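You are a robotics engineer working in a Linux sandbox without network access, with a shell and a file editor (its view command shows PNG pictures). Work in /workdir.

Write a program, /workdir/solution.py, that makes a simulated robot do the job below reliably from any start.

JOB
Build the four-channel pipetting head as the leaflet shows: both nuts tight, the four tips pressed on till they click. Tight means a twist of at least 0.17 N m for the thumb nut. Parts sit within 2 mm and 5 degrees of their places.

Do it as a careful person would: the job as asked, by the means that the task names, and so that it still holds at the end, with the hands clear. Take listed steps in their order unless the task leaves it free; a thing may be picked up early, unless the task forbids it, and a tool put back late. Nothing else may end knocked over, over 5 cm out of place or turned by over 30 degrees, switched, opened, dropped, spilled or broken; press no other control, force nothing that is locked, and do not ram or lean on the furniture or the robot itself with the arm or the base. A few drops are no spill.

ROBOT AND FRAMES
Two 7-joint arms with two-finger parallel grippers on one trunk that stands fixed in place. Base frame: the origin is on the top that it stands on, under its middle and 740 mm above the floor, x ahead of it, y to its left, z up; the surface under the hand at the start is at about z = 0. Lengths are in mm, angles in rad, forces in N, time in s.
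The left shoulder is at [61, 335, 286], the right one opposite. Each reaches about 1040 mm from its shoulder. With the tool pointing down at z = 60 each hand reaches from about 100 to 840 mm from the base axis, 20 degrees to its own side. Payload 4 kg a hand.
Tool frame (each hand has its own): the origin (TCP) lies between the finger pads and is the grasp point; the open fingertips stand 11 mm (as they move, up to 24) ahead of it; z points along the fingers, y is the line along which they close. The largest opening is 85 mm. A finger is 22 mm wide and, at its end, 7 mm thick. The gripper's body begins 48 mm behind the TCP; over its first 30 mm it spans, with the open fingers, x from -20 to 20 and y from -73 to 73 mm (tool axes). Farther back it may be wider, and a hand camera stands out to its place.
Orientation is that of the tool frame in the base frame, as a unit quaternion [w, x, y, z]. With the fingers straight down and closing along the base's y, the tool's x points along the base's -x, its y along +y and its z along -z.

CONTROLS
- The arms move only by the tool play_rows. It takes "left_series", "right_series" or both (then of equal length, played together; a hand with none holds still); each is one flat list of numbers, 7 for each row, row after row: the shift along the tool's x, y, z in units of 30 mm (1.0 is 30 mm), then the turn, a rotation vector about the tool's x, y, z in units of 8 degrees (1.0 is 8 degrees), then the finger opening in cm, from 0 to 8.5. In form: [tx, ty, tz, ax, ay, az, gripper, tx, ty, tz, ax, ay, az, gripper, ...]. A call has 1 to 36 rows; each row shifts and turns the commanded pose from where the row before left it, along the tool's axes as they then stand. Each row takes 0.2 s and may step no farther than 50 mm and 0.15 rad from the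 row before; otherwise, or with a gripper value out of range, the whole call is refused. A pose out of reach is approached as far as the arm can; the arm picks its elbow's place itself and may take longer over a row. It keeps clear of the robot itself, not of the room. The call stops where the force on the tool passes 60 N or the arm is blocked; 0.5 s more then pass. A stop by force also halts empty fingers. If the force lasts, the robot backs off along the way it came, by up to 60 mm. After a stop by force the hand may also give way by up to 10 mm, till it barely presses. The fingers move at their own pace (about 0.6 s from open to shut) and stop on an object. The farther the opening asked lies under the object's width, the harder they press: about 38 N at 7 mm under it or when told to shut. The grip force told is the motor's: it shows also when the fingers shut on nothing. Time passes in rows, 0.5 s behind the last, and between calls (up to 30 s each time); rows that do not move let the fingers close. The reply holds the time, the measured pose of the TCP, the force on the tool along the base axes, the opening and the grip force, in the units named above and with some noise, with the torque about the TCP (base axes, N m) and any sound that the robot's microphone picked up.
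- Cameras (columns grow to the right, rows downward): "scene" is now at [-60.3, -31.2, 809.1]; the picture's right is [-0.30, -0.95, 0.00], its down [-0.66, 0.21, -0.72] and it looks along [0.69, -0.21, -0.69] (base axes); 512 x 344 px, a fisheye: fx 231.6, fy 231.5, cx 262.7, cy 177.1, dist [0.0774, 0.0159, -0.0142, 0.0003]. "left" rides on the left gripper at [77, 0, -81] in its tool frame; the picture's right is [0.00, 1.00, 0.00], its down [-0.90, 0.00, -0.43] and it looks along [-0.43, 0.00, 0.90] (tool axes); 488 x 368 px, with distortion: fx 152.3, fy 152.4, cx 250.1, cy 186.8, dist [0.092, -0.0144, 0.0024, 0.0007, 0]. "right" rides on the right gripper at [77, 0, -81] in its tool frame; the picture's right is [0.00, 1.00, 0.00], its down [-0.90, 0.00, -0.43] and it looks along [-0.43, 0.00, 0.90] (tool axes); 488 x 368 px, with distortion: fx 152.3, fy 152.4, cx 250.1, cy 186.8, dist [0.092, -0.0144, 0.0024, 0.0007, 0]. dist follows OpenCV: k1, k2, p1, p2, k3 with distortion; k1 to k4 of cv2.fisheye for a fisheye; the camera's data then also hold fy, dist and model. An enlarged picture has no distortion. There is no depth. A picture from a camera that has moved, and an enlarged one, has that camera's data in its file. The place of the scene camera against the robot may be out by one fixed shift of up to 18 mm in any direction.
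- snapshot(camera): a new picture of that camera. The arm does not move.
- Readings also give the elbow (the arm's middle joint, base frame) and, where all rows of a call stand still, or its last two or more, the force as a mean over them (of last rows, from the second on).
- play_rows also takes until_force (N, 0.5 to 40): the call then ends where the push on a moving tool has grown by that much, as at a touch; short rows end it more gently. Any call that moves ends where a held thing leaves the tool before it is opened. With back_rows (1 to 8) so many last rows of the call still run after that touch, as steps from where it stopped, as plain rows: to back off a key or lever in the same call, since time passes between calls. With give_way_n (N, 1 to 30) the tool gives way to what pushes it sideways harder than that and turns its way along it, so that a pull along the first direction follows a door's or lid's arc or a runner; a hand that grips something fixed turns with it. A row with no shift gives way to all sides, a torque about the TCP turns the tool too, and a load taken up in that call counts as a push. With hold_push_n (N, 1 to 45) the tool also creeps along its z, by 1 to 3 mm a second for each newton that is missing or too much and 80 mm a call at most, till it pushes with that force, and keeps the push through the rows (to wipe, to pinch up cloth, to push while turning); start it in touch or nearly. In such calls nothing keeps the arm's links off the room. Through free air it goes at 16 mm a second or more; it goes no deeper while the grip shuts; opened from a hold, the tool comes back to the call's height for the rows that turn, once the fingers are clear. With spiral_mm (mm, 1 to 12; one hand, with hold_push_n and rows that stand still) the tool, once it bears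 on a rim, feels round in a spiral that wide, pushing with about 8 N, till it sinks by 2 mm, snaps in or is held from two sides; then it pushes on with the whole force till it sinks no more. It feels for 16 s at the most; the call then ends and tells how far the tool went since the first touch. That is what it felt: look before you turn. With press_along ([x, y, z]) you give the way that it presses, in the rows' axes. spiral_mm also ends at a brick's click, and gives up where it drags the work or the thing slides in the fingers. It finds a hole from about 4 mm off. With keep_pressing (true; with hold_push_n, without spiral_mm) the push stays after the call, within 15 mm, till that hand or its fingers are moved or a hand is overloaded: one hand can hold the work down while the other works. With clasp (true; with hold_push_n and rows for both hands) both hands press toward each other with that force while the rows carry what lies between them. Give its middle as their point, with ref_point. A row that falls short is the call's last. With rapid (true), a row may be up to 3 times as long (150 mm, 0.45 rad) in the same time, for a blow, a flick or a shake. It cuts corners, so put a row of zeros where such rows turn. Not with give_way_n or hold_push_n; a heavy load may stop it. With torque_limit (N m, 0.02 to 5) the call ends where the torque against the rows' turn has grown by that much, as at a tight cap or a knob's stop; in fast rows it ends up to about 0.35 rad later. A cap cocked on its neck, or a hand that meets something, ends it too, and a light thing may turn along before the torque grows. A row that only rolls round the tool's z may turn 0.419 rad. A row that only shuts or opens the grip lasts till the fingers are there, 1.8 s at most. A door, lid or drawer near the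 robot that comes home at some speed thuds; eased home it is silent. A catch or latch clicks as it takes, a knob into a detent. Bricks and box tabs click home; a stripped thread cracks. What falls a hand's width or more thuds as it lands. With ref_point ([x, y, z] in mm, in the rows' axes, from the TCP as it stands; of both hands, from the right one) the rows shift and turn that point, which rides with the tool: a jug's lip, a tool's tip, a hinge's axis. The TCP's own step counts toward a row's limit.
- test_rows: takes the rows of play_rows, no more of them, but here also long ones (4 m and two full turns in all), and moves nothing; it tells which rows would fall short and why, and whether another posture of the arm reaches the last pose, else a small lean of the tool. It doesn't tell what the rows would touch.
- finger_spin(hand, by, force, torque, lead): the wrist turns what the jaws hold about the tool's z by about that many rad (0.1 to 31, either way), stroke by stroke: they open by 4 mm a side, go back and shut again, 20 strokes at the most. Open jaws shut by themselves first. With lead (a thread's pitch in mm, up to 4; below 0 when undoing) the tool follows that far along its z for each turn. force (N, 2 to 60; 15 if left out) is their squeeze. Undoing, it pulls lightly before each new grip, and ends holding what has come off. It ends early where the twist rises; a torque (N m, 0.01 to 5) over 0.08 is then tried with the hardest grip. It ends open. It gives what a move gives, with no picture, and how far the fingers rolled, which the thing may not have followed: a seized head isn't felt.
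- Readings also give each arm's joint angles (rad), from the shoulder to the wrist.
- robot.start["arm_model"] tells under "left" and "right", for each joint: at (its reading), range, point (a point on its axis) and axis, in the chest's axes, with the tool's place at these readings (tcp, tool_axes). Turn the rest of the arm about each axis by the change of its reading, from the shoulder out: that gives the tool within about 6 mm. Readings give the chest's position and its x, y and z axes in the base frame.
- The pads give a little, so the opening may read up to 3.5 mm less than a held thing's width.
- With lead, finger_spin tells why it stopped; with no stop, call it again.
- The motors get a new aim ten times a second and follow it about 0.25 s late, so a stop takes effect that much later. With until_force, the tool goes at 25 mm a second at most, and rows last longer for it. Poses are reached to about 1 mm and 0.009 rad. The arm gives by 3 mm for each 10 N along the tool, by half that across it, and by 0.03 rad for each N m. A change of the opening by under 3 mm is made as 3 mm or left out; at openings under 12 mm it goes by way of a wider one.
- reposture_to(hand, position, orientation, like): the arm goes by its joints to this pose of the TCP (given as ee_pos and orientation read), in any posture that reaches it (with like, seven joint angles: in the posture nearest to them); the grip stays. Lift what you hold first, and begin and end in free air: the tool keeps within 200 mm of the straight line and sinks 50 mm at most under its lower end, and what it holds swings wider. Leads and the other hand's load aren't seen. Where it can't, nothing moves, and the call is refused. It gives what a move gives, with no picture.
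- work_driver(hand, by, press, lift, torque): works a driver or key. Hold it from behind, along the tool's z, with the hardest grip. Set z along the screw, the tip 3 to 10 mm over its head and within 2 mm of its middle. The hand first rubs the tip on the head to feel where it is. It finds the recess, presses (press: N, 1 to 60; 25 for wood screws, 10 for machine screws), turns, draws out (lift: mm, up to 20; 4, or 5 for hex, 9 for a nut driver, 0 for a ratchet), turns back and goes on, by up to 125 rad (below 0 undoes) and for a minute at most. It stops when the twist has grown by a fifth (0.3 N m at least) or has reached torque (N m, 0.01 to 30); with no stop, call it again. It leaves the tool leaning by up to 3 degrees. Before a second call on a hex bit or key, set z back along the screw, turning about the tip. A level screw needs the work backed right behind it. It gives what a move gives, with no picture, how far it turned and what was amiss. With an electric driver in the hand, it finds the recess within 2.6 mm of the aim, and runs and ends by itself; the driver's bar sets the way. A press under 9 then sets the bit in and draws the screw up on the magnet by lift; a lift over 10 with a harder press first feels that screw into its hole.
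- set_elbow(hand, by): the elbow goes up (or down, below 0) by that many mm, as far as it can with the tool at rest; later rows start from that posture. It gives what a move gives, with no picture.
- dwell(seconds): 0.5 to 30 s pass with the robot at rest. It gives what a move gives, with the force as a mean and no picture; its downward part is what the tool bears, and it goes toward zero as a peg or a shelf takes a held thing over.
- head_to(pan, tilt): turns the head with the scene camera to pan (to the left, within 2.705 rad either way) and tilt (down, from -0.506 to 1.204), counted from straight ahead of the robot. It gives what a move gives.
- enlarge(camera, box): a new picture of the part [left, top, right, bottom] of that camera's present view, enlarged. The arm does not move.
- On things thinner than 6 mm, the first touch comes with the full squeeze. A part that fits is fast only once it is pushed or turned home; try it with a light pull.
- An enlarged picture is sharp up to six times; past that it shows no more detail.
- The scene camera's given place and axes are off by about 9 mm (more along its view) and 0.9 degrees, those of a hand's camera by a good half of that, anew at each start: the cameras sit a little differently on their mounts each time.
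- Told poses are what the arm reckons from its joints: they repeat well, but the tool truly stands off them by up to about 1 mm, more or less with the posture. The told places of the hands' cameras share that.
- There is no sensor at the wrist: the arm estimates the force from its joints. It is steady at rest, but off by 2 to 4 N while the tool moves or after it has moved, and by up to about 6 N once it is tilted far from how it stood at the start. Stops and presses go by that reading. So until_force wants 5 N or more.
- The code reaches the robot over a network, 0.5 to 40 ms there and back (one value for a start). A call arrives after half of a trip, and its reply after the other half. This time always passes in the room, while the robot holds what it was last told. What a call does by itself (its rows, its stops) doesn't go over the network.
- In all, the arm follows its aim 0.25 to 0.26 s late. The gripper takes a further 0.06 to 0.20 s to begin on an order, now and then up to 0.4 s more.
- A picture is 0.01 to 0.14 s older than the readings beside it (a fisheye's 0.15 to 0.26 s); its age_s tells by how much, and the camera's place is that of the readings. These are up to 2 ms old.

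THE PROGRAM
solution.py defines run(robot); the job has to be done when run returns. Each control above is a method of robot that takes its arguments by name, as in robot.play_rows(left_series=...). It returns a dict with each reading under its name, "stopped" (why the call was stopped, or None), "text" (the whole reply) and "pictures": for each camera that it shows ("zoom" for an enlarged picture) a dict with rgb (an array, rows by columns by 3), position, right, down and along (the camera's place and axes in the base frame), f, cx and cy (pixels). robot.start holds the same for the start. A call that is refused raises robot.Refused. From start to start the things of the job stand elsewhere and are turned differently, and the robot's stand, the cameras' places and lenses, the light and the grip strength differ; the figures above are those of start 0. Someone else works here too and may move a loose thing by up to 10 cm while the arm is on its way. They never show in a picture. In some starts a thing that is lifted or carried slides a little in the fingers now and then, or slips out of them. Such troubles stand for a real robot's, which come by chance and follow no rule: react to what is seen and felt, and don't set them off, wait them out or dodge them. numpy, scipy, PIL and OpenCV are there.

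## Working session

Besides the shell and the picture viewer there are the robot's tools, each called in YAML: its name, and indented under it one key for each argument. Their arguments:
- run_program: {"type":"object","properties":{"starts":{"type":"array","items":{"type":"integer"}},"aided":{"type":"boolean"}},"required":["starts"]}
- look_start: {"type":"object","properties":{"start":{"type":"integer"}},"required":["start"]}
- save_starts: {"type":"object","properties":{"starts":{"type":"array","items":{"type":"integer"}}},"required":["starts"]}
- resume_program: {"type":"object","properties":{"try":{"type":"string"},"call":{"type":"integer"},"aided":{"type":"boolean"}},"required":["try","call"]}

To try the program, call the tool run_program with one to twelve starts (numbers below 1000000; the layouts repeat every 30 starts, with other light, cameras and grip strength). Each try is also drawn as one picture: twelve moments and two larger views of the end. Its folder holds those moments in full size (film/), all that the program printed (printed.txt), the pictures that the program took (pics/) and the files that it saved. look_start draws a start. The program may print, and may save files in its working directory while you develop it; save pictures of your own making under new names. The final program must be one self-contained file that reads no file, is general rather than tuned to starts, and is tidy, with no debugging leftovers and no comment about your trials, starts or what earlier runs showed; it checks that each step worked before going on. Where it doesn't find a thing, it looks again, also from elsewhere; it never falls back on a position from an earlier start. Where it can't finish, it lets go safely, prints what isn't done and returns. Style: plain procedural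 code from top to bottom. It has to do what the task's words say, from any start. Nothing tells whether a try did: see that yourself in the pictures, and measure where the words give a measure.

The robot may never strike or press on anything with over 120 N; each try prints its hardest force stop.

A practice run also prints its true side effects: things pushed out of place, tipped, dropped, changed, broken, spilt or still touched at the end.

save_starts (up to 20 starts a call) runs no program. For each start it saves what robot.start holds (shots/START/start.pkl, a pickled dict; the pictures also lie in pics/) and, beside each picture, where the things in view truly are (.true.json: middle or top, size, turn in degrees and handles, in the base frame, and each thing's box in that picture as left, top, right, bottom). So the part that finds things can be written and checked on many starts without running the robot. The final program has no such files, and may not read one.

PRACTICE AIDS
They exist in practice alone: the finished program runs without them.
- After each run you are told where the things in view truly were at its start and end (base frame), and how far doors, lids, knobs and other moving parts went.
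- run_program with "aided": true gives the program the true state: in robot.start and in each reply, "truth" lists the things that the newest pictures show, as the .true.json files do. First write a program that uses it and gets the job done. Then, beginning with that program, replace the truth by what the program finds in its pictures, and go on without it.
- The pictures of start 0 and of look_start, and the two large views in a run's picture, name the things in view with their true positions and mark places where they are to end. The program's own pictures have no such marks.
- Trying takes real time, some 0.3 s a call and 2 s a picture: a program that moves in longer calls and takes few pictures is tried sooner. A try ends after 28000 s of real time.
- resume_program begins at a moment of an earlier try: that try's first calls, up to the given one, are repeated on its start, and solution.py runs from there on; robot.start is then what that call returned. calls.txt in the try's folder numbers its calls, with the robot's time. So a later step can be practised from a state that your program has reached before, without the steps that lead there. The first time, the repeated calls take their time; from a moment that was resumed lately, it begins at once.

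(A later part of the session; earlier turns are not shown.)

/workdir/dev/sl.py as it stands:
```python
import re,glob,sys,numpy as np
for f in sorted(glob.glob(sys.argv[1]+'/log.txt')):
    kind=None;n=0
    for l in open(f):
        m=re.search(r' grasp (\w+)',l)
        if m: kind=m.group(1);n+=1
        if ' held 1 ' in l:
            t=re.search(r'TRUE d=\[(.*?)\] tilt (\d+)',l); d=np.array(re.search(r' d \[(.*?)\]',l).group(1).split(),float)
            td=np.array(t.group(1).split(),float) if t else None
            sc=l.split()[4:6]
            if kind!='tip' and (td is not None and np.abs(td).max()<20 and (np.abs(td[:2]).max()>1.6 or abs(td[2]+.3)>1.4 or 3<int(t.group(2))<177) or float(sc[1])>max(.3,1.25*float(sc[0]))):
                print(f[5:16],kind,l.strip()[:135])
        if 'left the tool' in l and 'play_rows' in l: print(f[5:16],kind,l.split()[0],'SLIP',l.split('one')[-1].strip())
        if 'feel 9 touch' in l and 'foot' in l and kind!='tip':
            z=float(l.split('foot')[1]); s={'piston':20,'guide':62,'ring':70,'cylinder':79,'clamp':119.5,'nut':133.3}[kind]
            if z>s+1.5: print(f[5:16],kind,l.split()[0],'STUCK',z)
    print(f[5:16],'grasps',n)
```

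run_program:
  starts: [107,102,105,106,91,103,104,92]

```text
start 107: the program ran to its end; ended at 1588 s after 859 calls; force stops 0; side effects: none; picture: runs/032_start107/film.png
truly, at the start (base frame, mm): piston middle [115.0, 98.0, 46.0], turned 140.0 degrees; cylinder middle [216.0, -141.0, 32.0], turned 84.0 degrees; piston middle [147.0, 71.0, 46.0], turned 140.0 degrees; seal ring middle [336.0, -55.0, 5.0], turned -100.0 degrees; cylinder middle [634.0, -352.0, 32.0], turned 153.0 degrees; piston middle [179.0, 44.0, 46.0], turned 140.0 degrees; seal ring middle [159.0, -106.0, 5.0], turned 30.0 degrees; cylinder middle [600.0, -231.0, 32.0], turned 121.0 degrees; piston middle [212.0, 17.0, 46.0], turned 140.0 degrees; seal ring middle [307.0, 6.0, 5.0], turned 97.0 degrees; cylinder middle [294.0, -405.0, 8.0], turned 146.0 degrees; guide plate middle [269.0, 138.0, 18.0], turned -55.0 degrees; clamp plate middle [318.0, 173.0, 18.0], turned -55.0 degrees; pipette tip middle [330.0, -292.0, 54.0], turned 146.0 degrees; pipette tip middle [365.0, -315.0, 54.0], turned 146.0 degrees; pipette tip middle [400.0, -338.0, 54.0], turned 146.0 degrees
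truly, at the end (base frame, mm): seal ring middle [326.0, -143.0, 75.0], turned 13.0 degrees; cylinder middle [327.0, -143.0, 111.0], turned 152.0 degrees; seal ring middle [307.0, -124.0, 75.0], turned 180.0 degrees; cylinder middle [346.0, -162.0, 111.0], turned 99.0 degrees; seal ring middle [364.0, -181.0, 75.0], turned 19.0 degrees; cylinder middle [307.0, -123.0, 111.0], turned 62.0 degrees; seal ring middle [345.0, -162.0, 75.0], turned 97.0 degrees; cylinder middle [365.0, -181.0, 111.0], turned -31.0 degrees; guide plate middle [336.0, -152.0, 66.0], turned -45.0 degrees; clamp plate middle [336.0, -152.0, 124.0], turned -45.0 degrees; pipette tip middle [307.0, -122.0, 170.0], turned 131.0 degrees; pipette tip middle [346.0, -162.0, 170.0], turned 144.0 degrees; pipette tip middle [365.0, -181.0, 170.0], turned 146.0 degrees; pipette tip middle [327.0, -143.0, 170.0], turned 146.0 degrees; thumb nut middle [391.0, -207.0, 134.0], turned -38.0 degrees; thumb nut middle [281.0, -97.0, 134.0], turned -154.0 degrees
Trying again: the right hand did not get to [ 634. -352.   67.] (stopped in row 6 (right hand): the held thing left the tool; the commanded pose is now the measured one).
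Trying again: the right hand did not get to [ 365. -181.  196.] (stopped in row 12 (right hand): the held thing left the tool; the commanded pose is now the measured one).
Trying again: the right hand did not get to [423. -62.  57.] (stopped in row 22 (right hand): the held thing left the tool; the commanded pose is now the measured one).
The pipetting head is built.

start 102: the program ran to its end; ended at 1361 s after 678 calls; force stops 0; side effects: none; picture: runs/032_start102/film.png
truly, at the start (base frame, mm): piston middle [354.0, 210.0, 46.0], turned 79.0 degrees; seal ring middle [472.0, -17.0, 5.0], turned -115.0 degrees; cylinder middle [418.0, -113.0, 8.0], turned 91.0 degrees; piston middle [346.0, 169.0, 46.0], turned 79.0 degrees; seal ring middle [160.0, -40.0, 5.0], turned 151.0 degrees; cylinder middle [249.0, -6.0, 8.0], turned 92.0 degrees; piston middle [338.0, 128.0, 46.0], turned 79.0 degrees; seal ring middle [132.0, 55.0, 5.0], turned 45.0 degrees; cylinder middle [497.0, -152.0, 32.0], turned 23.0 degrees; piston middle [331.0, 86.0, 46.0], turned 79.0 degrees; seal ring middle [212.0, -86.0, 5.0], turned -103.0 degrees; cylinder middle [211.0, -409.0, 32.0], turned -132.0 degrees; guide plate middle [454.0, 184.0, 18.0], turned -98.0 degrees; clamp plate middle [514.0, 176.0, 18.0], turned -98.0 degrees; pipette tip middle [227.0, -212.0, 54.0], turned 112.0 degrees; pipette tip middle [242.0, -252.0, 54.0], turned 112.0 degrees
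truly, at the end (base frame, mm): piston middle [330.0, -135.0, 62.0], turned 79.0 degrees; seal ring middle [330.0, -54.0, 75.0], turned -116.0 degrees; cylinder middle [330.0, -135.0, 111.0], turned 98.0 degrees; piston middle [330.0, -54.0, 62.0], turned 90.0 degrees; seal ring middle [330.0, -108.0, 75.0], turned 140.0 degrees; cylinder middle [330.0, -108.0, 111.0], turned -35.0 degrees; piston middle [330.0, -108.0, 62.0], turned 78.0 degrees; seal ring middle [330.0, -135.0, 75.0], turned 146.0 degrees; cylinder middle [331.0, -54.0, 111.0], turned 22.0 degrees; piston middle [330.0, -81.0, 62.0], turned 90.0 degrees; seal ring middle [330.0, -81.0, 75.0], turned -103.0 degrees; cylinder middle [330.0, -81.0, 111.0], turned -143.0 degrees; guide plate middle [330.0, -95.0, 66.0], turned -90.0 degrees; clamp plate middle [330.0, -95.0, 124.0], turned -90.0 degrees; pipette tip middle [330.0, -82.0, 170.0], turned 101.0 degrees; pipette tip middle [331.0, -135.0, 170.0], turned 66.0 degrees
The pipetting head is built.

start 105: the program ran to its end; ended at 2030 s after 1078 calls; force stops 0; side effects: none; picture: runs/032_start105/film.png
truly, at the start (base frame, mm): piston middle [345.0, 258.0, 46.0], turned 90.0 degrees; cylinder middle [513.0, -21.0, 32.0], turned 172.0 degrees; piston middle [345.0, 216.0, 46.0], turned 90.0 degrees; seal ring middle [209.0, 247.0, 5.0], turned -62.0 degrees; cylinder middle [512.0, -290.0, 8.0], turned -2.0 degrees; piston middle [345.0, 174.0, 46.0], turned 90.0 degrees; seal ring middle [405.0, 361.0, 5.0], turned 147.0 degrees; cylinder middle [243.0, -57.0, 32.0], turned -77.0 degrees; piston middle [345.0, 132.0, 46.0], turned 90.0 degrees; seal ring middle [316.0, 323.0, 5.0], turned -101.0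 degrees; guide plate middle [453.0, 233.0, 18.0], turned -100.0 degrees; clamp plate middle [512.0, 223.0, 18.0], turned -100.0 degrees; pipette tip middle [474.0, -248.0, 54.0], turned 64.0 degrees; pipette tip middle [456.0, -286.0, 54.0], turned 64.0 degrees; pipette tip middle [437.0, -323.0, 54.0], turned 64.0 degrees; pipette tip middle [419.0, -361.0, 54.0], turned 64.0 degrees
truly, at the end (base frame, mm): piston middle [330.0, -86.0, 62.0], turned 103.0 degrees; seal ring middle [330.0, -32.0, 75.0], turned -163.0 degrees; cylinder middle [330.0, -31.0, 111.0], turned 171.0 degrees; piston middle [330.0, -4.0, 62.0], turned 91.0 degrees; seal ring middle [330.0, -86.0, 75.0], turned -55.0 degrees; cylinder middle [330.0, -85.0, 111.0], turned -173.0 degrees; piston middle [330.0, -31.0, 62.0], turned 113.0 degrees; seal ring middle [330.0, -59.0, 75.0], turned 63.0 degrees; cylinder middle [330.0, -4.0, 111.0], turned -99.0 degrees; piston middle [330.0, -58.0, 62.0], turned 91.0 degrees; seal ring middle [330.0, -4.0, 75.0], turned -78.0 degrees; cylinder middle [330.0, -58.0, 111.0], turned 139.0 degrees; guide plate middle [330.0, -45.0, 66.0], turned -90.0 degrees; clamp plate middle [330.0, -45.0, 124.0], turned 90.0 degrees; pipette tip middle [330.0, -85.0, 170.0], turned -78.0 degrees; pipette tip middle [330.0, -31.0, 170.0], turned 56.0 degrees
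Trying again: the fingers did not get round the seal ring.
Trying again: the right hand did not get to [330.  -3. 180.] (stopped in row 16 (right hand): the held thing left the tool; the commanded pose is now the measured one).
Trying again: the right hand did not get to [448.  69.  51.] (stopped in row 10 (right hand): the held thing left the tool; the commanded pose is now the measured one).
Trying again: the cylinder is not where it was.
The pipetting head is built.

start 106: the program ran to its end; ended at 1380 s after 664 calls; force stops 0; side effects: none; picture: runs/032_start106/film.png
truly, at the start (base frame, mm): piston middle [295.0, 258.0, 46.0], turned 90.0 degrees; seal ring middle [334.0, 270.0, 8.0], turned -84.0 degrees; cylinder middle [204.0, -434.0, 32.0], turned -175.0 degrees; piston middle [295.0, 216.0, 46.0], turned 90.0 degrees; cylinder middle [137.0, -277.0, 32.0], turned -26.0 degrees; piston middle [295.0, 174.0, 46.0], turned 90.0 degrees; seal ring middle [175.0, -12.0, 5.0], turned 42.0 degrees; cylinder middle [352.0, -19.0, 32.0], turned 141.0 degrees; piston middle [295.0, 132.0, 46.0], turned 90.0 degrees; seal ring middle [348.0, -132.0, 5.0], turned 2.0 degrees; cylinder middle [141.0, -222.0, 32.0], turned 169.0 degrees; guide plate middle [384.0, 240.0, 18.0], turned -92.0 degrees; clamp plate middle [444.0, 238.0, 18.0], turned -92.0 degrees; pipette tip middle [322.0, -228.0, 54.0], turned 73.0 degrees; pipette tip middle [310.0, -268.0, 54.0], turned 73.0 degrees; pipette tip middle [298.0, -308.0, 54.0], turned 73.0 degrees
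truly, at the end (base frame, mm): piston middle [280.0, -58.0, 62.0], turned 90.0 degrees; seal ring middle [280.0, -85.0, 75.0], turned -128.0 degrees; cylinder middle [280.0, -86.0, 111.0], turned 174.0 degrees; piston middle [280.0, -4.0, 62.0], turned 90.0 degrees; seal ring middle [280.0, -58.0, 75.0], turned 83.0 degrees; cylinder middle [280.0, -32.0, 111.0], turned -162.0 degrees; piston middle [280.0, -31.0, 62.0], turned 101.0 degrees; seal ring middle [280.0, -31.0, 75.0], turned 41.0 degrees; cylinder middle [280.0, -4.0, 111.0], turned -151.0 degrees; piston middle [280.0, -85.0, 62.0], turned 90.0 degrees; seal ring middle [280.0, -4.0, 75.0], turned -111.0 degrees; cylinder middle [280.0, -58.0, 111.0], turned 135.0 degrees; guide plate middle [280.0, -45.0, 66.0], turned -90.0 degrees; clamp plate middle [280.0, -45.0, 124.0], turned -90.0 degrees; pipette tip middle [280.0, -86.0, 170.0], turned -56.0 degrees; pipette tip middle [280.0, -5.0, 170.0], turned 90.0 degrees
The pipetting head is built.

start 91: the program ran to its end; ended at 1258 s after 618 calls; force stops 0; side effects: none; picture: runs/032_start91/film.png
truly, at the start (base frame, mm): piston middle [274.0, 328.0, 46.0], turned 66.0 degrees; seal ring middle [634.0, 212.0, 5.0], turned 39.0 degrees; cylinder middle [449.0, 67.0, 32.0], turned 113.0 degrees; piston middle [257.0, 290.0, 46.0], turned 66.0 degrees; seal ring middle [383.0, 108.0, 8.0], turned 59.0 degrees; cylinder middle [333.0, 180.0, 32.0], turned -85.0 degrees; piston middle [241.0, 251.0, 46.0], turned 66.0 degrees; seal ring middle [530.0, 268.0, 5.0], turned 129.0 degrees; cylinder middle [392.0, -243.0, 32.0], turned -113.0 degrees; piston middle [224.0, 213.0, 46.0], turned 66.0 degrees; seal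 ring middle [417.0, 15.0, 5.0], turned 130.0 degrees; cylinder middle [487.0, -136.0, 32.0], turned -96.0 degrees; guide plate middle [394.0, 300.0, 18.0], turned -115.0 degrees; clamp plate middle [449.0, 275.0, 18.0], turned -115.0 degrees; pipette tip middle [327.0, -119.0, 54.0], turned 84.0 degrees; pipette tip middle [323.0, -161.0, 54.0], turned 84.0 degrees
truly, at the end (base frame, mm): piston middle [330.0, 69.0, 62.0], turned 68.0 degrees; seal ring middle [330.0, 95.0, 75.0], turned -164.0 degrees; cylinder middle [331.0, 95.0, 111.0], turned 158.0 degrees; piston middle [330.0, 14.0, 62.0], turned 67.0 degrees; seal ring middle [330.0, 14.0, 75.0], turned 59.0 degrees; cylinder middle [330.0, 68.0, 111.0], turned -120.0 degrees; piston middle [330.0, 42.0, 62.0], turned 79.0 degrees; seal ring middle [330.0, 42.0, 75.0], turned 129.0 degrees; cylinder middle [330.0, 14.0, 111.0], turned -135.0 degrees; piston middle [330.0, 96.0, 62.0], turned 90.0 degrees; seal ring middle [330.0, 69.0, 75.0], turned 163.0 degrees; cylinder middle [330.0, 41.0, 111.0], turned -97.0 degrees; guide plate middle [330.0, 55.0, 66.0], turned 90.0 degrees; clamp plate middle [330.0, 55.0, 124.0], turned 90.0 degrees; pipette tip middle [331.0, 95.0, 170.0], turned 79.0 degrees; pipette tip middle [330.0, 41.0, 170.0], turned 90.0 degrees
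The pipetting head is built.

start 103: the program ran to its end; ended at 1316 s after 632 calls; force stops 0; side effects: none; picture: runs/032_start103/film.png
truly, at the start (base frame, mm): piston middle [353.0, 254.0, 46.0], turned 94.0 degrees; seal ring middle [357.0, 37.0, 13.0], turned 30.0 degrees; cylinder middle [493.0, -126.0, 32.0], turned -130.0 degrees; piston middle [356.0, 212.0, 46.0], turned 94.0 degrees; seal ring middle [457.0, -57.0, 5.0], turned -50.0 degrees; cylinder middle [392.0, -326.0, 32.0], turned 158.0 degrees; piston middle [359.0, 170.0, 46.0], turned 94.0 degrees; cylinder middle [416.0, -145.0, 32.0], turned -157.0 degrees; piston middle [362.0, 128.0, 46.0], turned 94.0 degrees; seal ring middle [197.0, -154.0, 5.0], turned -97.0 degrees; cylinder middle [372.0, -418.0, 32.0], turned -131.0 degrees; guide plate middle [483.0, 207.0, 18.0], turned -89.0 degrees; clamp plate middle [543.0, 208.0, 18.0], turned -89.0 degrees; pipette tip middle [330.0, -211.0, 54.0], turned 95.0 degrees; pipette tip middle [333.0, -252.0, 54.0], turned 95.0 degrees; pipette tip middle [336.0, -294.0, 54.0], turned 95.0 degrees
truly, at the end (base frame, mm): piston middle [330.0, -5.0, 62.0], turned 89.0 degrees; seal ring middle [330.0, -86.0, 75.0], turned 122.0 degrees; cylinder middle [330.0, -59.0, 111.0], turned -130.0 degrees; piston middle [330.0, -31.0, 62.0], turned 68.0 degrees; seal ring middle [330.0, -4.0, 75.0], turned -51.0 degrees; cylinder middle [331.0, -31.0, 111.0], turned -122.0 degrees; piston middle [330.0, -59.0, 62.0], turned 89.0 degrees; seal ring middle [330.0, -59.0, 75.0], turned 169.0 degrees; cylinder middle [331.0, -5.0, 111.0], turned -167.0 degrees; piston middle [330.0, -86.0, 62.0], turned 90.0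 degrees; seal ring middle [330.0, -32.0, 75.0], turned -97.0 degrees; cylinder middle [330.0, -85.0, 111.0], turned -130.0 degrees; guide plate middle [330.0, -45.0, 66.0], turned -90.0 degrees; clamp plate middle [330.0, -45.0, 124.0], turned -90.0 degrees; pipette tip middle [332.0, -58.0, 170.0], turned 55.0 degrees; pipette tip middle [331.0, -5.0, 170.0], turned 79.0 degrees
The pipetting head is built.

start 104: the program ran to its end; ended at 1208 s after 592 calls; force stops 0; side effects: none; picture: runs/032_start104/film.png
truly, at the start (base frame, mm): piston middle [240.0, 261.0, 46.0], turned 118.0 degrees; seal ring middle [210.0, -51.0, 5.0], turned 10.0 degrees; cylinder middle [361.0, 8.0, 32.0], turned 154.0 degrees; piston middle [260.0, 224.0, 46.0], turned 118.0 degrees; seal ring middle [228.0, 62.0, 5.0], turned 38.0 degrees; cylinder middle [399.0, -244.0, 32.0], turned 94.0 degrees; piston middle [280.0, 187.0, 46.0], turned 118.0 degrees; seal ring middle [440.0, -175.0, 5.0], turned 137.0 degrees; cylinder middle [351.0, -251.0, 32.0], turned 22.0 degrees; piston middle [300.0, 150.0, 46.0], turned 118.0 degrees; seal ring middle [224.0, 143.0, 17.0], turned -12.0 degrees; cylinder middle [175.0, -203.0, 32.0], turned -64.0 degrees; guide plate middle [429.0, 136.0, 18.0], turned -80.0 degrees; clamp plate middle [488.0, 146.0, 18.0], turned -80.0 degrees; pipette tip middle [259.0, -320.0, 54.0], turned 80.0 degrees; pipette tip middle [252.0, -361.0, 54.0], turned 80.0 degrees
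truly, at the end (base frame, mm): piston middle [280.0, -135.0, 62.0], turned 123.0 degrees; seal ring middle [280.0, -81.0, 75.0], turned 77.0 degrees; cylinder middle [280.0, -55.0, 111.0], turned 166.0 degrees; piston middle [280.0, -54.0, 62.0], turned -135.0 degrees; seal ring middle [280.0, -109.0, 75.0], turned 59.0 degrees; cylinder middle [280.0, -81.0, 111.0], turned 162.0 degrees; piston middle [280.0, -81.0, 62.0], turned 124.0 degrees; seal ring middle [280.0, -135.0, 75.0], turned 123.0 degrees; cylinder middle [280.0, -136.0, 111.0], turned 22.0 degrees; piston middle [280.0, -108.0, 62.0], turned 124.0 degrees; seal ring middle [280.0, -55.0, 75.0], turned -1.0 degrees; cylinder middle [280.0, -108.0, 111.0], turned -121.0 degrees; guide plate middle [280.0, -95.0, 66.0], turned -90.0 degrees; clamp plate middle [280.0, -95.0, 124.0], turned -90.0 degrees; pipette tip middle [280.0, -109.0, 170.0], turned -68.0 degrees; pipette tip middle [280.0, -135.0, 170.0], turned 0.0 degrees
The pipetting head is built.

start 92: the program ran to its end; ended at 1235 s after 603 calls; force stops 0; side effects: none; picture: runs/032_start92/film.png
truly, at the start (base frame, mm): piston middle [357.0, 181.0, 46.0], turned 92.0 degrees; seal ring middle [327.0, 106.0, 17.0], turned -141.0 degrees; cylinder middle [403.0, -427.0, 32.0], turned -92.0 degrees; piston middle [358.0, 139.0, 46.0], turned 92.0 degrees; seal ring middle [226.0, -119.0, 5.0], turned -1.0 degrees; cylinder middle [498.0, -273.0, 32.0], turned 45.0 degrees; piston middle [359.0, 97.0, 46.0], turned 92.0 degrees; seal ring middle [457.0, -216.0, 5.0], turned 122.0 degrees; cylinder middle [266.0, -184.0, 32.0], turned -82.0 degrees; piston middle [360.0, 55.0, 46.0], turned 92.0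 degrees; seal ring middle [69.0, 40.0, 5.0], turned 104.0 degrees; cylinder middle [276.0, -513.0, 32.0], turned -102.0 degrees; guide plate middle [449.0, 89.0, 18.0], turned -97.0 degrees; clamp plate middle [509.0, 81.0, 18.0], turned -97.0 degrees; pipette tip middle [336.0, -324.0, 54.0], turned 92.0 degrees; pipette tip middle [337.0, -366.0, 54.0], turned 92.0 degrees
truly, at the end (base frame, mm): piston middle [330.0, -104.0, 62.0], turned 89.0 degrees; seal ring middle [330.0, -132.0, 75.0], turned -73.0 degrees; cylinder middle [331.0, -158.0, 111.0], turned -27.0 degrees; piston middle [330.0, -132.0, 62.0], turned 79.0 degrees; seal ring middle [330.0, -159.0, 75.0], turned -35.0 degrees; cylinder middle [330.0, -185.0, 111.0], turned 46.0 degrees; piston middle [330.0, -159.0, 62.0], turned 90.0 degrees; seal ring middle [330.0, -104.0, 75.0], turned -138.0 degrees; cylinder middle [331.0, -104.0, 111.0], turned -4.0 degrees; piston middle [330.0, -186.0, 62.0], turned 90.0 degrees; seal ring middle [330.0, -185.0, 75.0], turned 161.0 degrees; cylinder middle [330.0, -131.0, 111.0], turned -13.0 degrees; guide plate middle [330.0, -145.0, 66.0], turned -90.0 degrees; clamp plate middle [330.0, -145.0, 124.0], turned -90.0 degrees; pipette tip middle [331.0, -104.0, 170.0], turned -90.0 degrees; pipette tip middle [331.0, -185.0, 170.0], turned 94.0 degrees
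The pipetting head is built.
```

```bash
cd /workdir; for s in 107 105; do echo "== $s"; awk '$1>480 && $1<1400' runs/032_start$s/log.txt | grep -vE 'reposture|finger_spin|feel 9  off' | cut -c1-190 | awk '/grasp (clamp)/{exit} {print}'; done
```

```text
== 107
 488.1 c323 seat ring 0.33 [-0.26 -0.35  0.22]  040_seat.jpg real 988
 503.4 c333 locate ring left 0.80 [ 158.76 -104.69    0.  ] tilt 0.00 moved [1.17 1.48 0.  ]  041_loc.jpg
 503.4 c334 grasp ring left hold [ 0.   0.  25.5] lean -0.00 tilt 0.00 roll 0.95 strain 0.11
 514.9 c343   held 1 0.74 0.75 d [ 0.05  0.14 -0.13] dlean 0.000 open 16.0  042_held.jpg
 524.6 c348 seat ring 0.29 [ 0.69 -0.37  0.26]  043_seat.jpg real 1052
 541.6 c360 locate cylinder right 0.53 [ 600.38 -231.46    0.  ] tilt 0.00 moved [ 0.78 -1.94  0.  ]  044_loc.jpg
 541.6 c361 grasp cylinder right hold [ 0.   0.  42.2] lean -0.00 tilt 0.00 roll 0.02 strain 0.00
 554.8 c370   held 1 0.09 0.27 d [-0.06  0.15  7.35] dlean 0.000 open 16.0  045_held.jpg
 558.0 c372   feel 9 touch off [ 1.23  1.17 35.6 ] F [1.1, -1.1, -0.3] foot 112.1
 560.7 c377   held 1 0.10 0.41 d [-0.61  0.05  6.52] dlean -0.002 open 15.6  046_held.jpg
 562.7 c380   held 2 0.11 0.42 d [-0.96  0.05  7.11] dlean 0.002 open 15.6  047_held.jpg
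 564.8 c382   SLID [-0.96  0.    7.11] 0.002
 569.9 c384   feel 9 touch off [-0.4  -0.31  4.79] F [-0.3, -0.5, 0.9] foot 81.3
 571.6 c385   feel 12 touch off [-0.1  -0.11  4.79] F [-0.1, -0.6, 0.7] foot 81.3
 575.2 c388 seat cylinder 0.69 [-0.24 -0.54 -0.09]  048_seat.jpg real 1159
 590.6 c398 locate cylinder left 0.63 [ 215.28 -139.69    0.  ] tilt 0.00 moved [-0.87  0.27  0.  ]  049_loc.jpg
 590.6 c399 grasp cylinder left hold [ 0.   0.  42.2] lean -0.00 tilt 0.00 roll -0.71 strain 0.00
 604.9 c408   held 1 0.35 0.33 d [0.   0.04 0.82] dlean 0.000 open 16.0  050_held.jpg
 613.6 c413 seat cylinder 0.68 [ 0.81 -0.57 -0.02]  051_seat.jpg real 1224
 629.0 c423 locate cylinder right 0.57 [ 633.62 -352.35    0.  ] tilt 0.00 moved [ 0.58 -0.28  0.  ]  052_loc.jpg
 629.0 c424 grasp cylinder right hold [ 0.   0.  42.2] lean -0.00 tilt 0.00 roll 0.24 strain 0.00
 634.8 c429     play_rows stopped: stopped in row 6 (right hand): the held thing left the tool; the commanded pose is now the measured one
 636.5 c429   MOVEFAIL right at [ 633.9 -352.1   67.9] goal [ 633.62 -352.35   67.2 ] [-0. -0. -0.] [-0.02  0.86  0.04  1.33 -0.03  0.95  0.26] ["right joints allow a turn about the tool's z
 636.5 c429 PRINT Trying again: the right hand did not get to [ 634. -352.   67.] (stopped in row 6 (right hand): the held thing left the tool; the commanded pose is now the measured one).
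 644.2 c448 update scene masked gone [] missing [] 053_upd.jpg 9s
 644.2 c448     new cylinder [ 632.04 -350.28   -0.  ] tilt 0.00 
 664.5 c455 locate cylinder right 0.52 [ 633.33 -352.61    0.  ] tilt 0.00 moved [ 1.29 -2.33  0.  ]  054_loc.jpg
 664.5 c456 grasp cylinder right hold [ 0.   0.  42.2] lean -0.00 tilt 0.00 roll 0.24 strain 0.00
 678.8 c465   held 1 0.31 0.29 d [-0.    0.13  0.57] dlean 0.000 open 15.6  055_held.jpg
 687.9 c470 seat cylinder 0.62 [ 0.13 -0.3   0.02]  056_seat.jpg real 1365
 687.9 c470   plan cylinder [ 311.47 -380.06    8.  ] ('right', np.float64(4.5), False) 2s
 698.1 c477 locate cylinder right 0.77 [ 311.35 -379.02    8.  ] tilt 1.57 moved [-0.16  1.07  0.12]  057_loc.jpg
 698.1 c477   plan cylinder [ 311.35 -379.02    8.  ] ('right', np.float64(4.0), False) 1s
 698.1 c478     set_elbow right 702.2 [-0.98  0.78  0.39  2.35 -0.99  1.02  0.14] [271.6, -441.1, 58.1]
 702.2 c479 grasp cylinder right hold [-17.52   0.    41.9 ] lean -0.80 tilt 0.77 roll 0.14 strain 0.51
 718.9 c489   held 1 0.70 0.71 d [-1.23  0.1   1.19] dlean 0.000 open 16.0  058_held.jpg
 721.9 c491   feel 8  off [-0.66 -0.02  0.74] F [-1.4, 1.0, 0.6] foot -0.0
 725.5 c494 seat cylinder 0.71 [-0.01  0.37 -0.01]  059_seat.jpg real 1432
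 725.5 c494 set_down cylinder [ 600.47 -345.71    0.03] 0.00
 731.5 c501 locate cylinder right 0.57 [ 600.41 -345.72    0.  ] tilt 0.00 moved [-0.09  0.08 -0.03]  060_loc.jpg
 731.5 c502 grasp cylinder right hold [ 0.   0.  42.2] lean -0.00 tilt 0.00 roll -1.54 strain 0.00
 738.9 c510     play_rows stopped: stopped in row 12 (right hand): the held thing left the tool; the commanded pose is now the measured one heard: thud, thud
 742.0 c510   MOVEFAIL right at [ 498.6 -274.6  212.6] goal [ 364.93 -180.9   196.1 ] [-0.  -0.   0.5] [ 0.17  0.41  0.07  1.67 -0.04  1.07 -1.37] ["right joints allow a turn about the tool'
 742.0 c510 PRINT Trying again: the right hand did not get to [ 365. -181.  196.] (stopped in row 12 (right hand): the held thing left the tool; the commanded pose is now the measured one).
 749.5 c529 update scene masked gone [] missing [] 061_upd.jpg 8s
 749.5 c529     new cylinder [ 521.33 -300.54    8.  ] tilt 1.57 
 749.5 c529   plan cylinder [ 521.33 -300.54    8.  ] ('right', np.float64(3.6), False) 5s
 772.6 c536 locate cylinder right 0.58 [ 520.9  -301.      8.58] tilt 1.58 moved [-0.47 -0.58  0.13]  062_loc.jpg
 772.6 c536   plan cylinder [ 520.9  -301.      8.58] ('left', np.float64(9.8), False) 2s
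 796.1 c547 locate cylinder left 0.67 [ 520.62 -300.41    8.  ] tilt 1.56 moved [-0.19  0.82  0.11]  063_loc.jpg
 796.1 c547   plan cylinder [ 520.62 -300.41    8.  ] ('right', np.float64(3.6), False) 5s
 820.4 c557 locate cylinder right 0.61 [ 521.32 -301.63    8.  ] tilt 1.57 moved [ 0.66 -1.33 -0.23]  064_loc.jpg
 820.4 c557   plan cylinder [ 521.32 -301.63    8.  ] ('right', np.float64(3.0), False) 5s
 820.4 c558 grasp cylinder right hold [30.    0.   22.22] lean 1.57 tilt 0.00 roll -0.51 strain 0.14
 833.7 c566     play_rows stopped: stopped in row 22 (right hand): the held thing left the tool; the commanded pose is now the measured one
 838.5 c566   MOVEFAIL right at [ 446.8 -141.5  121. ] goal [422.99 -62.18  56.89] [-0.   -0.    0.97] [ 0.16  0.56 -0.42  1.83  0.31  0.82  0.65] ["right joints allow a turn about the tool'
 838.5 c566 PRINT Trying again: the right hand did not get to [423. -62.  57.] (stopped in row 22 (right hand): the held thing left the tool; the commanded pose is now the measured one).
 845.4 c585 update scene masked gone [] missing [] 065_upd.jpg 8s
 845.4 c585     new cylinder [443.86 -90.33   8.  ] tilt 1.57 
 845.4 c585   plan cylinder [443.86 -90.33   8.  ] ('right', np.float64(3.6), False) 5s
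 871.4 c594 locate cylinder right 0.64 [444.27 -91.83   8.05] tilt 1.57 moved [ 0.33 -1.49  0.01]  066_loc.jpg
 871.4 c594   plan cylinder [444.27 -91.83   8.05] ('right', np.float64(3.0), False) 5s
 871.4 c595 grasp cylinder right hold [30.   -0.   22.22] lean 1.57 tilt 0.00 roll 0.85 strain 0.17
 894.5 c605   held 1 0.42 0.41 d [-0.02 -0.12 -0.67] dlean 0.000 open 15.6  067_held.jpg
 897.5 c607   feel 8  off [1.44 0.03 0.82] F [1.0, -0.4, -0.4] foot 9.2
 901.4 c610 seat cylinder 0.50 [-1.48  0.21 -0.08]  068_seat.jpg real 1761
 901.4 c610 set_down cylinder [ 602.45 -377.5     8.1 ] 1.57
 901.4 c610   plan cylinder [ 602.45 -377.5     8.1 ] ('right', np.float64(3.8), False) 1s
 912.2 c617 locate cylinder right 0.64 [ 601.15 -377.55    8.  ] tilt 1.55 moved [-1.52 -0.05  0.48]  069_loc.jpg
 912.2 c617   plan cylinder [ 601.15 -377.55    8.  ] ('right', np.float64(3.6), False) 1s
 912.2 c618 grasp cylinder right hold [-17.35   0.    32.15] lean -1.05 tilt 0.50 roll 0.93 strain 0.00
 928.4 c627   held 1 0.67 0.66 d [ 0.04  0.16 -0.03] dlean 0.000 open 15.6  070_held.jpg
 931.5 c629   feel 8  off [ 0.07 -0.36  0.83] F [3.5, -5.1, -0.3] foot 0.1
 935.1 c632 seat cylinder 0.78 [ 0.66 -0.67 -0.01]  071_seat.jpg real 1826
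 935.1 c632 set_down cylinder [ 512.45 -151.93    0.02] 0.00
 942.6 c639 locate cylinder right 0.67 [ 512.6  -152.15    0.  ] tilt 0.00 moved [ 0.1  -0.29 -0.02]  072_loc.jpg
 942.6 c640 grasp cylinder right hold [ 0.   0.  42.2] lean -0.00 tilt 0.00 roll 1.59 strain 0.00
 953.6 c649   held 1 0.44 0.40 d [-0.01  0.17  0.86] dlean 0.000 open 16.0  073_held.jpg
 962.7 c654 seat cylinder 0.60 [-0.03  0.88  0.1 ]  074_seat.jpg real 1880
 969.8 c661 locate clamp right 0.71 [318.34 172.83  14.  ] tilt 0.00 moved [ 0.19 -1.26  0.  ]  075_loc.jpg
== 105
 485.8 c352   held 1 0.72 0.73 d [ 0.02 -0.17 -0.41] dlean 0.000 open 15.7  036_held.jpg
 495.5 c357 seat ring 0.36 [-0.21  0.09  0.16]  037_seat.jpg real 1025
 495.5 c357   plan ring [ 70.66 144.86   7.6 ] ('right', np.float64(5.3), False) 3s
 514.0 c367 locate ring right 0.66 [ 78.25 148.04   7.6 ] tilt 1.55 moved [ 3.95 -5.04  0.07]  038_loc.jpg
 514.0 c367   plan ring [ 78.25 148.04   7.6 ] ('right', np.float64(4.8), False) 3s
 514.0 c368 grasp ring right hold [ 0.5  0.  22.2] lean 1.57 tilt 0.02 roll -0.36 strain 0.00
 524.0 c376     play_rows stopped: stopped in row 10 (right hand): the held thing left the tool; the commanded pose is now the measured one
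 526.3 c376   MOVEFAIL right at [162.  130.7 121.8] goal [448.02  68.64  50.56] [ 0.72 -0.55 -1.53] [ 1.33  0.7  -0.16  1.5   0.25  1.13 -0.87] ["right joints allow a turn about the tool's z
 526.3 c376 PRINT Trying again: the right hand did not get to [448.  69.  51.] (stopped in row 10 (right hand): the held thing left the tool; the commanded pose is now the measured one).
 533.6 c395 update scene masked gone [] missing [] 039_upd.jpg 0s
 533.6 c395     new ring [207.79 135.19   7.6 ] tilt 1.57 
 533.6 c395   plan ring [207.79 135.19   7.6 ] ('right', np.float64(4.9), False) 4s
 551.2 c404 locate ring right 0.70 [212.44 143.42   7.6 ] tilt 1.57 moved [ 3.43 -0.67  0.01]  040_loc.jpg
 551.2 c404   plan ring [212.44 143.42   7.6 ] ('left', np.float64(4.0), False) 3s
 571.7 c415 locate ring left 0.81 [210.02 135.77   7.6 ] tilt 1.56 moved [-0.69  1.19  0.04]  041_loc.jpg
 571.7 c415   plan ring [210.02 135.77   7.6 ] ('right', np.float64(4.9), False) 4s
 594.8 c427 locate ring right 0.69 [212.27 143.34   7.6 ] tilt 1.56 moved [ 0.59 -1.28  0.01]  042_loc.jpg
 594.8 c427   plan ring [212.27 143.34   7.6 ] ('left', np.float64(4.0), False) 3s
 614.9 c438 locate ring left 0.81 [209.98 136.02   7.6 ] tilt 1.56 moved [-0.66  1.54 -0.02]  043_loc.jpg
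 614.9 c438   plan ring [209.98 136.02   7.6 ] ('right', np.float64(4.9), False) 4s
 635.6 c448 locate ring right 0.69 [212.28 143.32   7.6 ] tilt 1.56 moved [ 0.69 -1.56  0.01]  044_loc.jpg
 635.6 c448   plan ring [212.28 143.32   7.6 ] ('left', np.float64(4.0), False) 3s
 655.8 c459 locate ring left 0.81 [209.96 135.64   7.6 ] tilt 1.56 moved [-0.72  1.19  0.  ]  045_loc.jpg
 655.8 c459   plan ring [209.96 135.64   7.6 ] ('right', np.float64(4.9), False) 4s
 676.3 c469 locate ring right 0.70 [212.12 143.43   7.6 ] tilt 1.56 moved [ 0.51 -1.06 -0.02]  046_loc.jpg
 676.3 c469   plan ring [212.12 143.43   7.6 ] ('left', np.float64(4.0), False) 3s
 698.6 c482 locate ring left 0.80 [209.96 136.13   7.6 ] tilt 1.56 moved [-0.5   1.54 -0.  ]  047_loc.jpg
 698.6 c482   plan ring [209.96 136.13   7.6 ] ('right', np.float64(4.9), False) 3s
 719.0 c492 locate ring right 0.70 [212.12 143.23   7.6 ] tilt 1.56 moved [ 0.53 -1.76  0.02]  048_loc.jpg
 719.0 c492   plan ring [212.12 143.23   7.6 ] ('left', np.float64(4.0), False) 2s
 741.2 c505 locate ring left 0.83 [209.89 135.75   7.6 ] tilt 1.56 moved [-0.56  1.36 -0.01]  049_loc.jpg
 741.2 c505   plan ring [209.89 135.75   7.6 ] ('right', np.float64(4.9), False) 3s
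 761.9 c515 locate ring right 0.69 [212.39 143.54   7.6 ] tilt 1.56 moved [ 0.88 -1.06  0.  ]  050_loc.jpg
 761.9 c515   plan ring [212.39 143.54   7.6 ] ('left', np.float64(4.0), False) 2s
 781.7 c526 locate ring left 0.82 [209.94 135.65   7.6 ] tilt 1.56 moved [-0.83  0.97 -0.  ]  051_loc.jpg
 781.7 c526   plan ring [209.94 135.65   7.6 ] ('right', np.float64(4.9), False) 3s
 802.0 c536 locate ring right 0.71 [212.02 143.33   7.6 ] tilt 1.56 moved [ 0.43 -1.17  0.01]  052_loc.jpg
 802.0 c536   plan ring [212.02 143.33   7.6 ] ('left', np.float64(4.0), False) 2s
 826.4 c551 locate ring left 0.82 [210.03 135.69   7.6 ] tilt 1.56 moved [-0.37  1.21 -0.01]  053_loc.jpg
 826.4 c551 NUDGE ring [210.03 135.69   7.6 ]
 838.3 c555   feel 8  off [ 0.03 -0.76 -0.52] F [-1.5, -0.5, -1.1] 
 843.6 c556   feel 12  off [ 0.51 -1.19  1.68] F [0.2, 0.1, 4.0] 
 851.5 c575 update scene masked gone [] missing [] 054_upd.jpg 0s
 851.5 c575     new ring [159.18 144.01   7.6 ] tilt 1.57 
 851.5 c575   plan ring [159.18 144.01   7.6 ] ('right', np.float64(4.9), False) 3s
 869.7 c586 locate ring right 0.65 [160.38 151.97   7.6 ] tilt 1.57 moved [-0.06 -0.95  0.02]  055_loc.jpg
 869.7 c586   plan ring [160.38 151.97   7.6 ] ('right', np.float64(4.9), False) 3s
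 869.7 c587 grasp ring right hold [ 0.5  0.  22.2] lean 1.57 tilt 0.00 roll 0.03 strain 0.00
 889.1 c596   held 1 0.74 0.74 d [-0.02  0.15  0.  ] dlean 0.000 open 16.0  056_held.jpg
 892.2 c598   feel 8  off [1.16 1.02 0.53] F [-1.6, -0.9, 4.2] foot 13.0
 895.8 c601 seat ring 0.88 [ 0.3  -0.64  0.32]  057_seat.jpg real 1663
 895.8 c601 set_down ring [456.4   56.12   0.  ] 0.00
 901.9 c608 locate ring right 0.69 [456.7   55.57   0.  ] tilt 0.00 moved [ 0.29 -0.56  0.  ]  058_loc.jpg
 901.9 c609 grasp ring right hold [ 0.   0.  25.5] lean -0.00 tilt 0.00 roll -1.56 strain 0.00
 916.1 c618   held 1 0.58 0.59 d [ 0.    0.21 -0.24] dlean 0.000 open 15.1  059_held.jpg
 925.8 c623 seat ring 0.30 [-0.12 -0.1   0.18]  060_seat.jpg real 1726
 945.5 c637 locate cylinder left 0.64 [242.7  -56.73   0.  ] tilt 0.00 moved [-0.11  0.1   0.  ]  061_loc.jpg
 945.5 c638 grasp cylinder left hold [ 0.   0.  42.2] lean -0.00 tilt 0.00 roll -0.05 strain 0.10
 955.7 c647   held 1 0.48 0.48 d [-0.02 -0.23  0.07] dlean 0.000 open 15.7  062_held.jpg
 964.4 c652 seat cylinder 0.78 [ 0.42 -0.77  0.07]  063_seat.jpg real 1791
 971.1 c659 locate cylinder left 0.63 [512.61 -20.82   0.  ] tilt 0.00 moved [0.02 0.09 0.  ]  064_loc.jpg
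 971.1 c660 grasp cylinder left hold [ 0.   0.  42.2] lean -0.00 tilt 0.00 roll -0.91 strain 0.00
 982.2 c669   held 1 0.43 0.44 d [-0.01 -0.24  0.17] dlean 0.000 open 15.7  065_held.jpg
 991.3 c674 seat cylinder 0.74 [0.11 0.03 0.1 ]  066_seat.jpg real 1846
 998.6 c681 locate cylinder left 0.64 [ 191.53 -203.72    0.  ] tilt 0.00 moved [-0.73 -0.07  0.  ]  067_loc.jpg
 998.6 c682 grasp cylinder left hold [ 0.   0.  42.2] lean -0.00 tilt 0.00 roll -0.24 strain 0.00
1009.5 c691   held 1 0.43 0.43 d [-0.02 -0.23  0.07] dlean 0.000 open 16.0  068_held.jpg
1018.2 c696 seat cylinder 0.73 [ 0.53 -0.19 -0.01]  069_seat.jpg real 1896
1018.2 c696   plan cylinder [ 541.43 -277.74    8.  ] None 16s
1043.7 c704 locate cylinder left 0.00 [ 529.46 -257.87    0.61] tilt 1.36 moved [-11.73  20.54  -0.91]  070_loc.jpg
1043.7 c704 PRINT Trying again: the cylinder is not where it was.
1052.0 c722 update scene masked gone [] missing ['cylinder'] 071_upd.jpg 15s
1076.8 c726 update right masked gone [] missing ['cylinder'] 072_upd.jpg 1s
1080.5 c729 update right masked gone [] missing ['cylinder'] 073_upd.jpg 1s
1086.3 c732 update right masked gone [] missing ['cylinder'] 074_upd.jpg 0s
1089.7 c735 update right masked gone [] missing ['cylinder'] 075_upd.jpg 1s
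1092.9 c738 update right masked gone [] missing ['cylinder'] 076_upd.jpg 0s
1102.6 c742 update right masked gone [] missing ['cylinder'] 077_upd.jpg 1s
1111.6 c745 update right masked gone [] missing ['cylinder'] 078_upd.jpg 4s
1123.6 c748 update right masked gone [] missing ['cylinder'] 079_upd.jpg 5s
1132.5 c751 update right masked gone [] missing ['cylinder'] 080_upd.jpg 2s
1138.9 c754 update right masked gone [] missing ['cylinder'] 081_upd.jpg 0s
1149.2 c758 update right masked gone [] missing ['cylinder'] 082_upd.jpg 1s
1159.4 c762 update right masked gone [] missing ['cylinder'] 083_upd.jpg 0s
1166.8 c765 update right masked gone [] missing ['cylinder'] 084_upd.jpg 2s
1173.5 c768 update right masked gone [] missing ['cylinder'] 085_upd.jpg 1s
1173.5 c769     set_elbow right 1176.7 [ 1.18  0.39 -0.27  2.04  0.17  1.34  1.38] [124.8, -150.2, 187.2]
1184.0 c772 update right masked gone [] missing ['cylinder'] 086_upd.jpg 3s
1201.2 c779 update left masked gone [] missing ['cylinder'] 087_upd.jpg 3s
1210.5 c782 update left masked gone [] missing ['cylinder'] 088_upd.jpg 1s
1214.9 c785 update left masked gone [] missing ['cylinder'] 089_upd.jpg 1s
1218.7 c788 update left masked gone [] missing ['cylinder'] 090_upd.jpg 5s
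1226.5 c791 update left masked gone [] missing ['cylinder'] 091_upd.jpg 1s
1232.8 c794 update left masked gone [] missing ['cylinder'] 092_upd.jpg 0s
1232.8 c794 update scene  gone [] missing ['cylinder'] 093_upd.jpg 13s
1260.7 c801 update right  gone [] missing ['cylinder'] 094_upd.jpg 2s
1265.5 c804 update right  gone [] missing [] 095_upd.jpg 1s
1265.5 c804     new cylinder [ 514.49 -258.34    8.  ] tilt 1.57 
1265.5 c804   plan cylinder [ 514.49 -258.34    8.  ] ('right', np.float64(6.2), False) 6s
1278.7 c811 locate cylinder right 0.48 [ 513.9  -258.92    8.  ] tilt 1.55 moved [-0.3  -0.58  0.78]  096_loc.jpg
1278.7 c811   plan cylinder [ 513.9  -258.92    8.  ] ('right', np.float64(6.1), False) 6s
1278.7 c812 grasp cylinder right hold [-32.91   0.    30.22] lean -1.30 tilt 0.25 roll -1.15 strain 0.00
1307.0 c822   held 1 0.46 0.47 d [0.05 0.15 0.18] dlean 0.000 open 15.7  097_held.jpg
1310.1 c824   feel 8  off [-0.18  0.47  0.48] F [-0.1, 0.1, 2.5] foot 9.0
1314.1 c827 seat cylinder 0.56 [ 0.95 -0.4   0.13]  098_seat.jpg real 2401
1314.1 c827 set_down cylinder [186.78 130.95   8.26] 1.58
1314.1 c827   plan cylinder [186.78 130.95   8.26] ('right', np.float64(3.6), False) 1s
1319.4 c834 locate cylinder right 0.70 [187.45 131.09   8.  ] tilt 1.56 moved [ 0.67 -0.17  0.16]  099_loc.jpg
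1319.4 c834   plan cylinder [187.45 131.09   8.  ] ('right', np.float64(3.5), False) 1s
1319.4 c835 grasp cylinder right hold [-17.35   0.    32.15] lean -1.05 tilt 0.51 roll 0.79 strain 0.00
1341.2 c845   held 1 0.61 0.62 d [-1.34 -0.01  0.77] dlean 0.000 open 15.1  100_held.jpg
1344.2 c847   feel 8  off [-0.16 -0.23  0.5 ] F [-1.7, 0.1, 4.3] foot -0.2
1347.9 c850 seat cylinder 0.81 [-0.36  0.42 -0.14]  101_seat.jpg real 2470
1347.9 c850 set_down cylinder [454.95   4.84   0.  ] 0.00
1354.5 c857 locate cylinder right 0.60 [454.77   4.69   0.  ] tilt 0.00 moved [-0.19 -0.14 -0.  ]  102_loc.jpg
1354.5 c858 grasp cylinder right hold [ 0.   0.  42.2] lean -0.00 tilt 0.00 roll -1.68 strain 0.00
1370.9 c868   held 1 0.37 0.35 d [-0.01  0.24 -0.81] dlean 0.000 open 16.0  103_held.jpg
1379.6 c873 seat cylinder 0.61 [ 0.07 -0.13  0.05]  104_seat.jpg real 2533
1394.4 c883 locate clamp left 0.79 [511.61 223.16  14.  ] tilt 0.00 moved [-1.1   0.58  0.  ]  105_loc.jpg
```

```bash
cd /workdir && for d in runs/032*; do echo "== $d"; grep -E 'tightened|  tip |leaning' $d/log.txt | awk '{ if ($3=="tightened") printf "nut %s ", $NF; else if ($3=="tip") printf "%s ", $NF; else printf "| " }'; echo; grep -c 'heard: snap' $d/log.txt; grep -E 'heard' $d/log.txt | sed 's/.*heard/heard/' | sort | uniq -c | tr '\n' ';'; echo; done; python3 dev/sl.py 'runs/032*' | cut -c1-200
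```

```text
== runs/032_start102
nut 127.14] nut 128.86] 0.1 0.7 0.3 0.2 | 
4
      4 heard: snap;
== runs/032_start103
nut 129.29] nut 126.71] 0.3 0.2 1.6 0.2 | 
4
      4 heard: snap;
== runs/032_start104
nut 128.86] nut 127.14] 1.2 0.3 1.1 0.2 | 
4
      4 heard: snap;
== runs/032_start105
nut 129.29] nut 127.57] 0.2 0.1 0.2 0.1 | 
4
      4 heard: snap;      1 heard: thud;      1 heard: thud', 'stopped in row 16 (right hand): the held thing left the tool; the commanded pose is now the measured one'];
== runs/032_start106
nut ] nut 127.57] 0.9 0.4 0.5 0.6 | 
4
      4 heard: snap;
== runs/032_start107
nut 127.57] nut 127.57] 1.4 0.1 0.1 0.4 | 
4
      4 heard: snap;      1 heard: thud, thud;      1 heard: thud, thud', 'stopped in row 12 (right hand): the held thing left the tool; the commanded pose is now the measured one'];
== runs/032_start91
nut 127.14] nut 127.14] 0.5 0.7 0.5 0.8 | 
4
      4 heard: snap;
== runs/032_start92
nut ] nut 126.29] 0.2 0.1 0.2 0.1 | 
4
      4 heard: snap;
032_start10 cylinder 607.8 c408   held 1 0.27 0.38 d [-0.02  0.34 -1.46] dlean 0.000 open 16.0  044_held.jpg
032_start10 grasps 23
032_start10 grasps 21
032_start10 grasps 20
032_start10 piston 259.3 c164   held 1 0.30 0.46 d [0.02 0.03 4.42] dlean 0.000 open 8.1  015_held.jpg
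032_start10 ring 374.8 SLIP heard: thud
032_start10 ring 524.0 SLIP 
032_start10 grasps 26
032_start10 nut 765.3 STUCK 140.1
032_start10 grasps 21
032_start10 piston 303.0 c195   held 1 0.36 0.47 d [-0.02  0.17  2.13] dlean 0.000 open 8.2  023_held.jpg
032_start10 cylinder 558.0 STUCK 112.1
032_start10 cylinder 560.7 c377   held 1 0.10 0.41 d [-0.61  0.05  6.52] dlean -0.002 open 15.6  046_held.jpg
032_start10 cylinder 569.9 STUCK 81.3
032_start10 cylinder 634.8 SLIP 
032_start10 cylinder 738.9 SLIP heard: thud, thud
032_start10 cylinder 833.7 SLIP 
032_start10 grasps 26
032_start91 grasps 21
032_start92 piston 170.6 STUCK 29.8
032_start92 grasps 20
```

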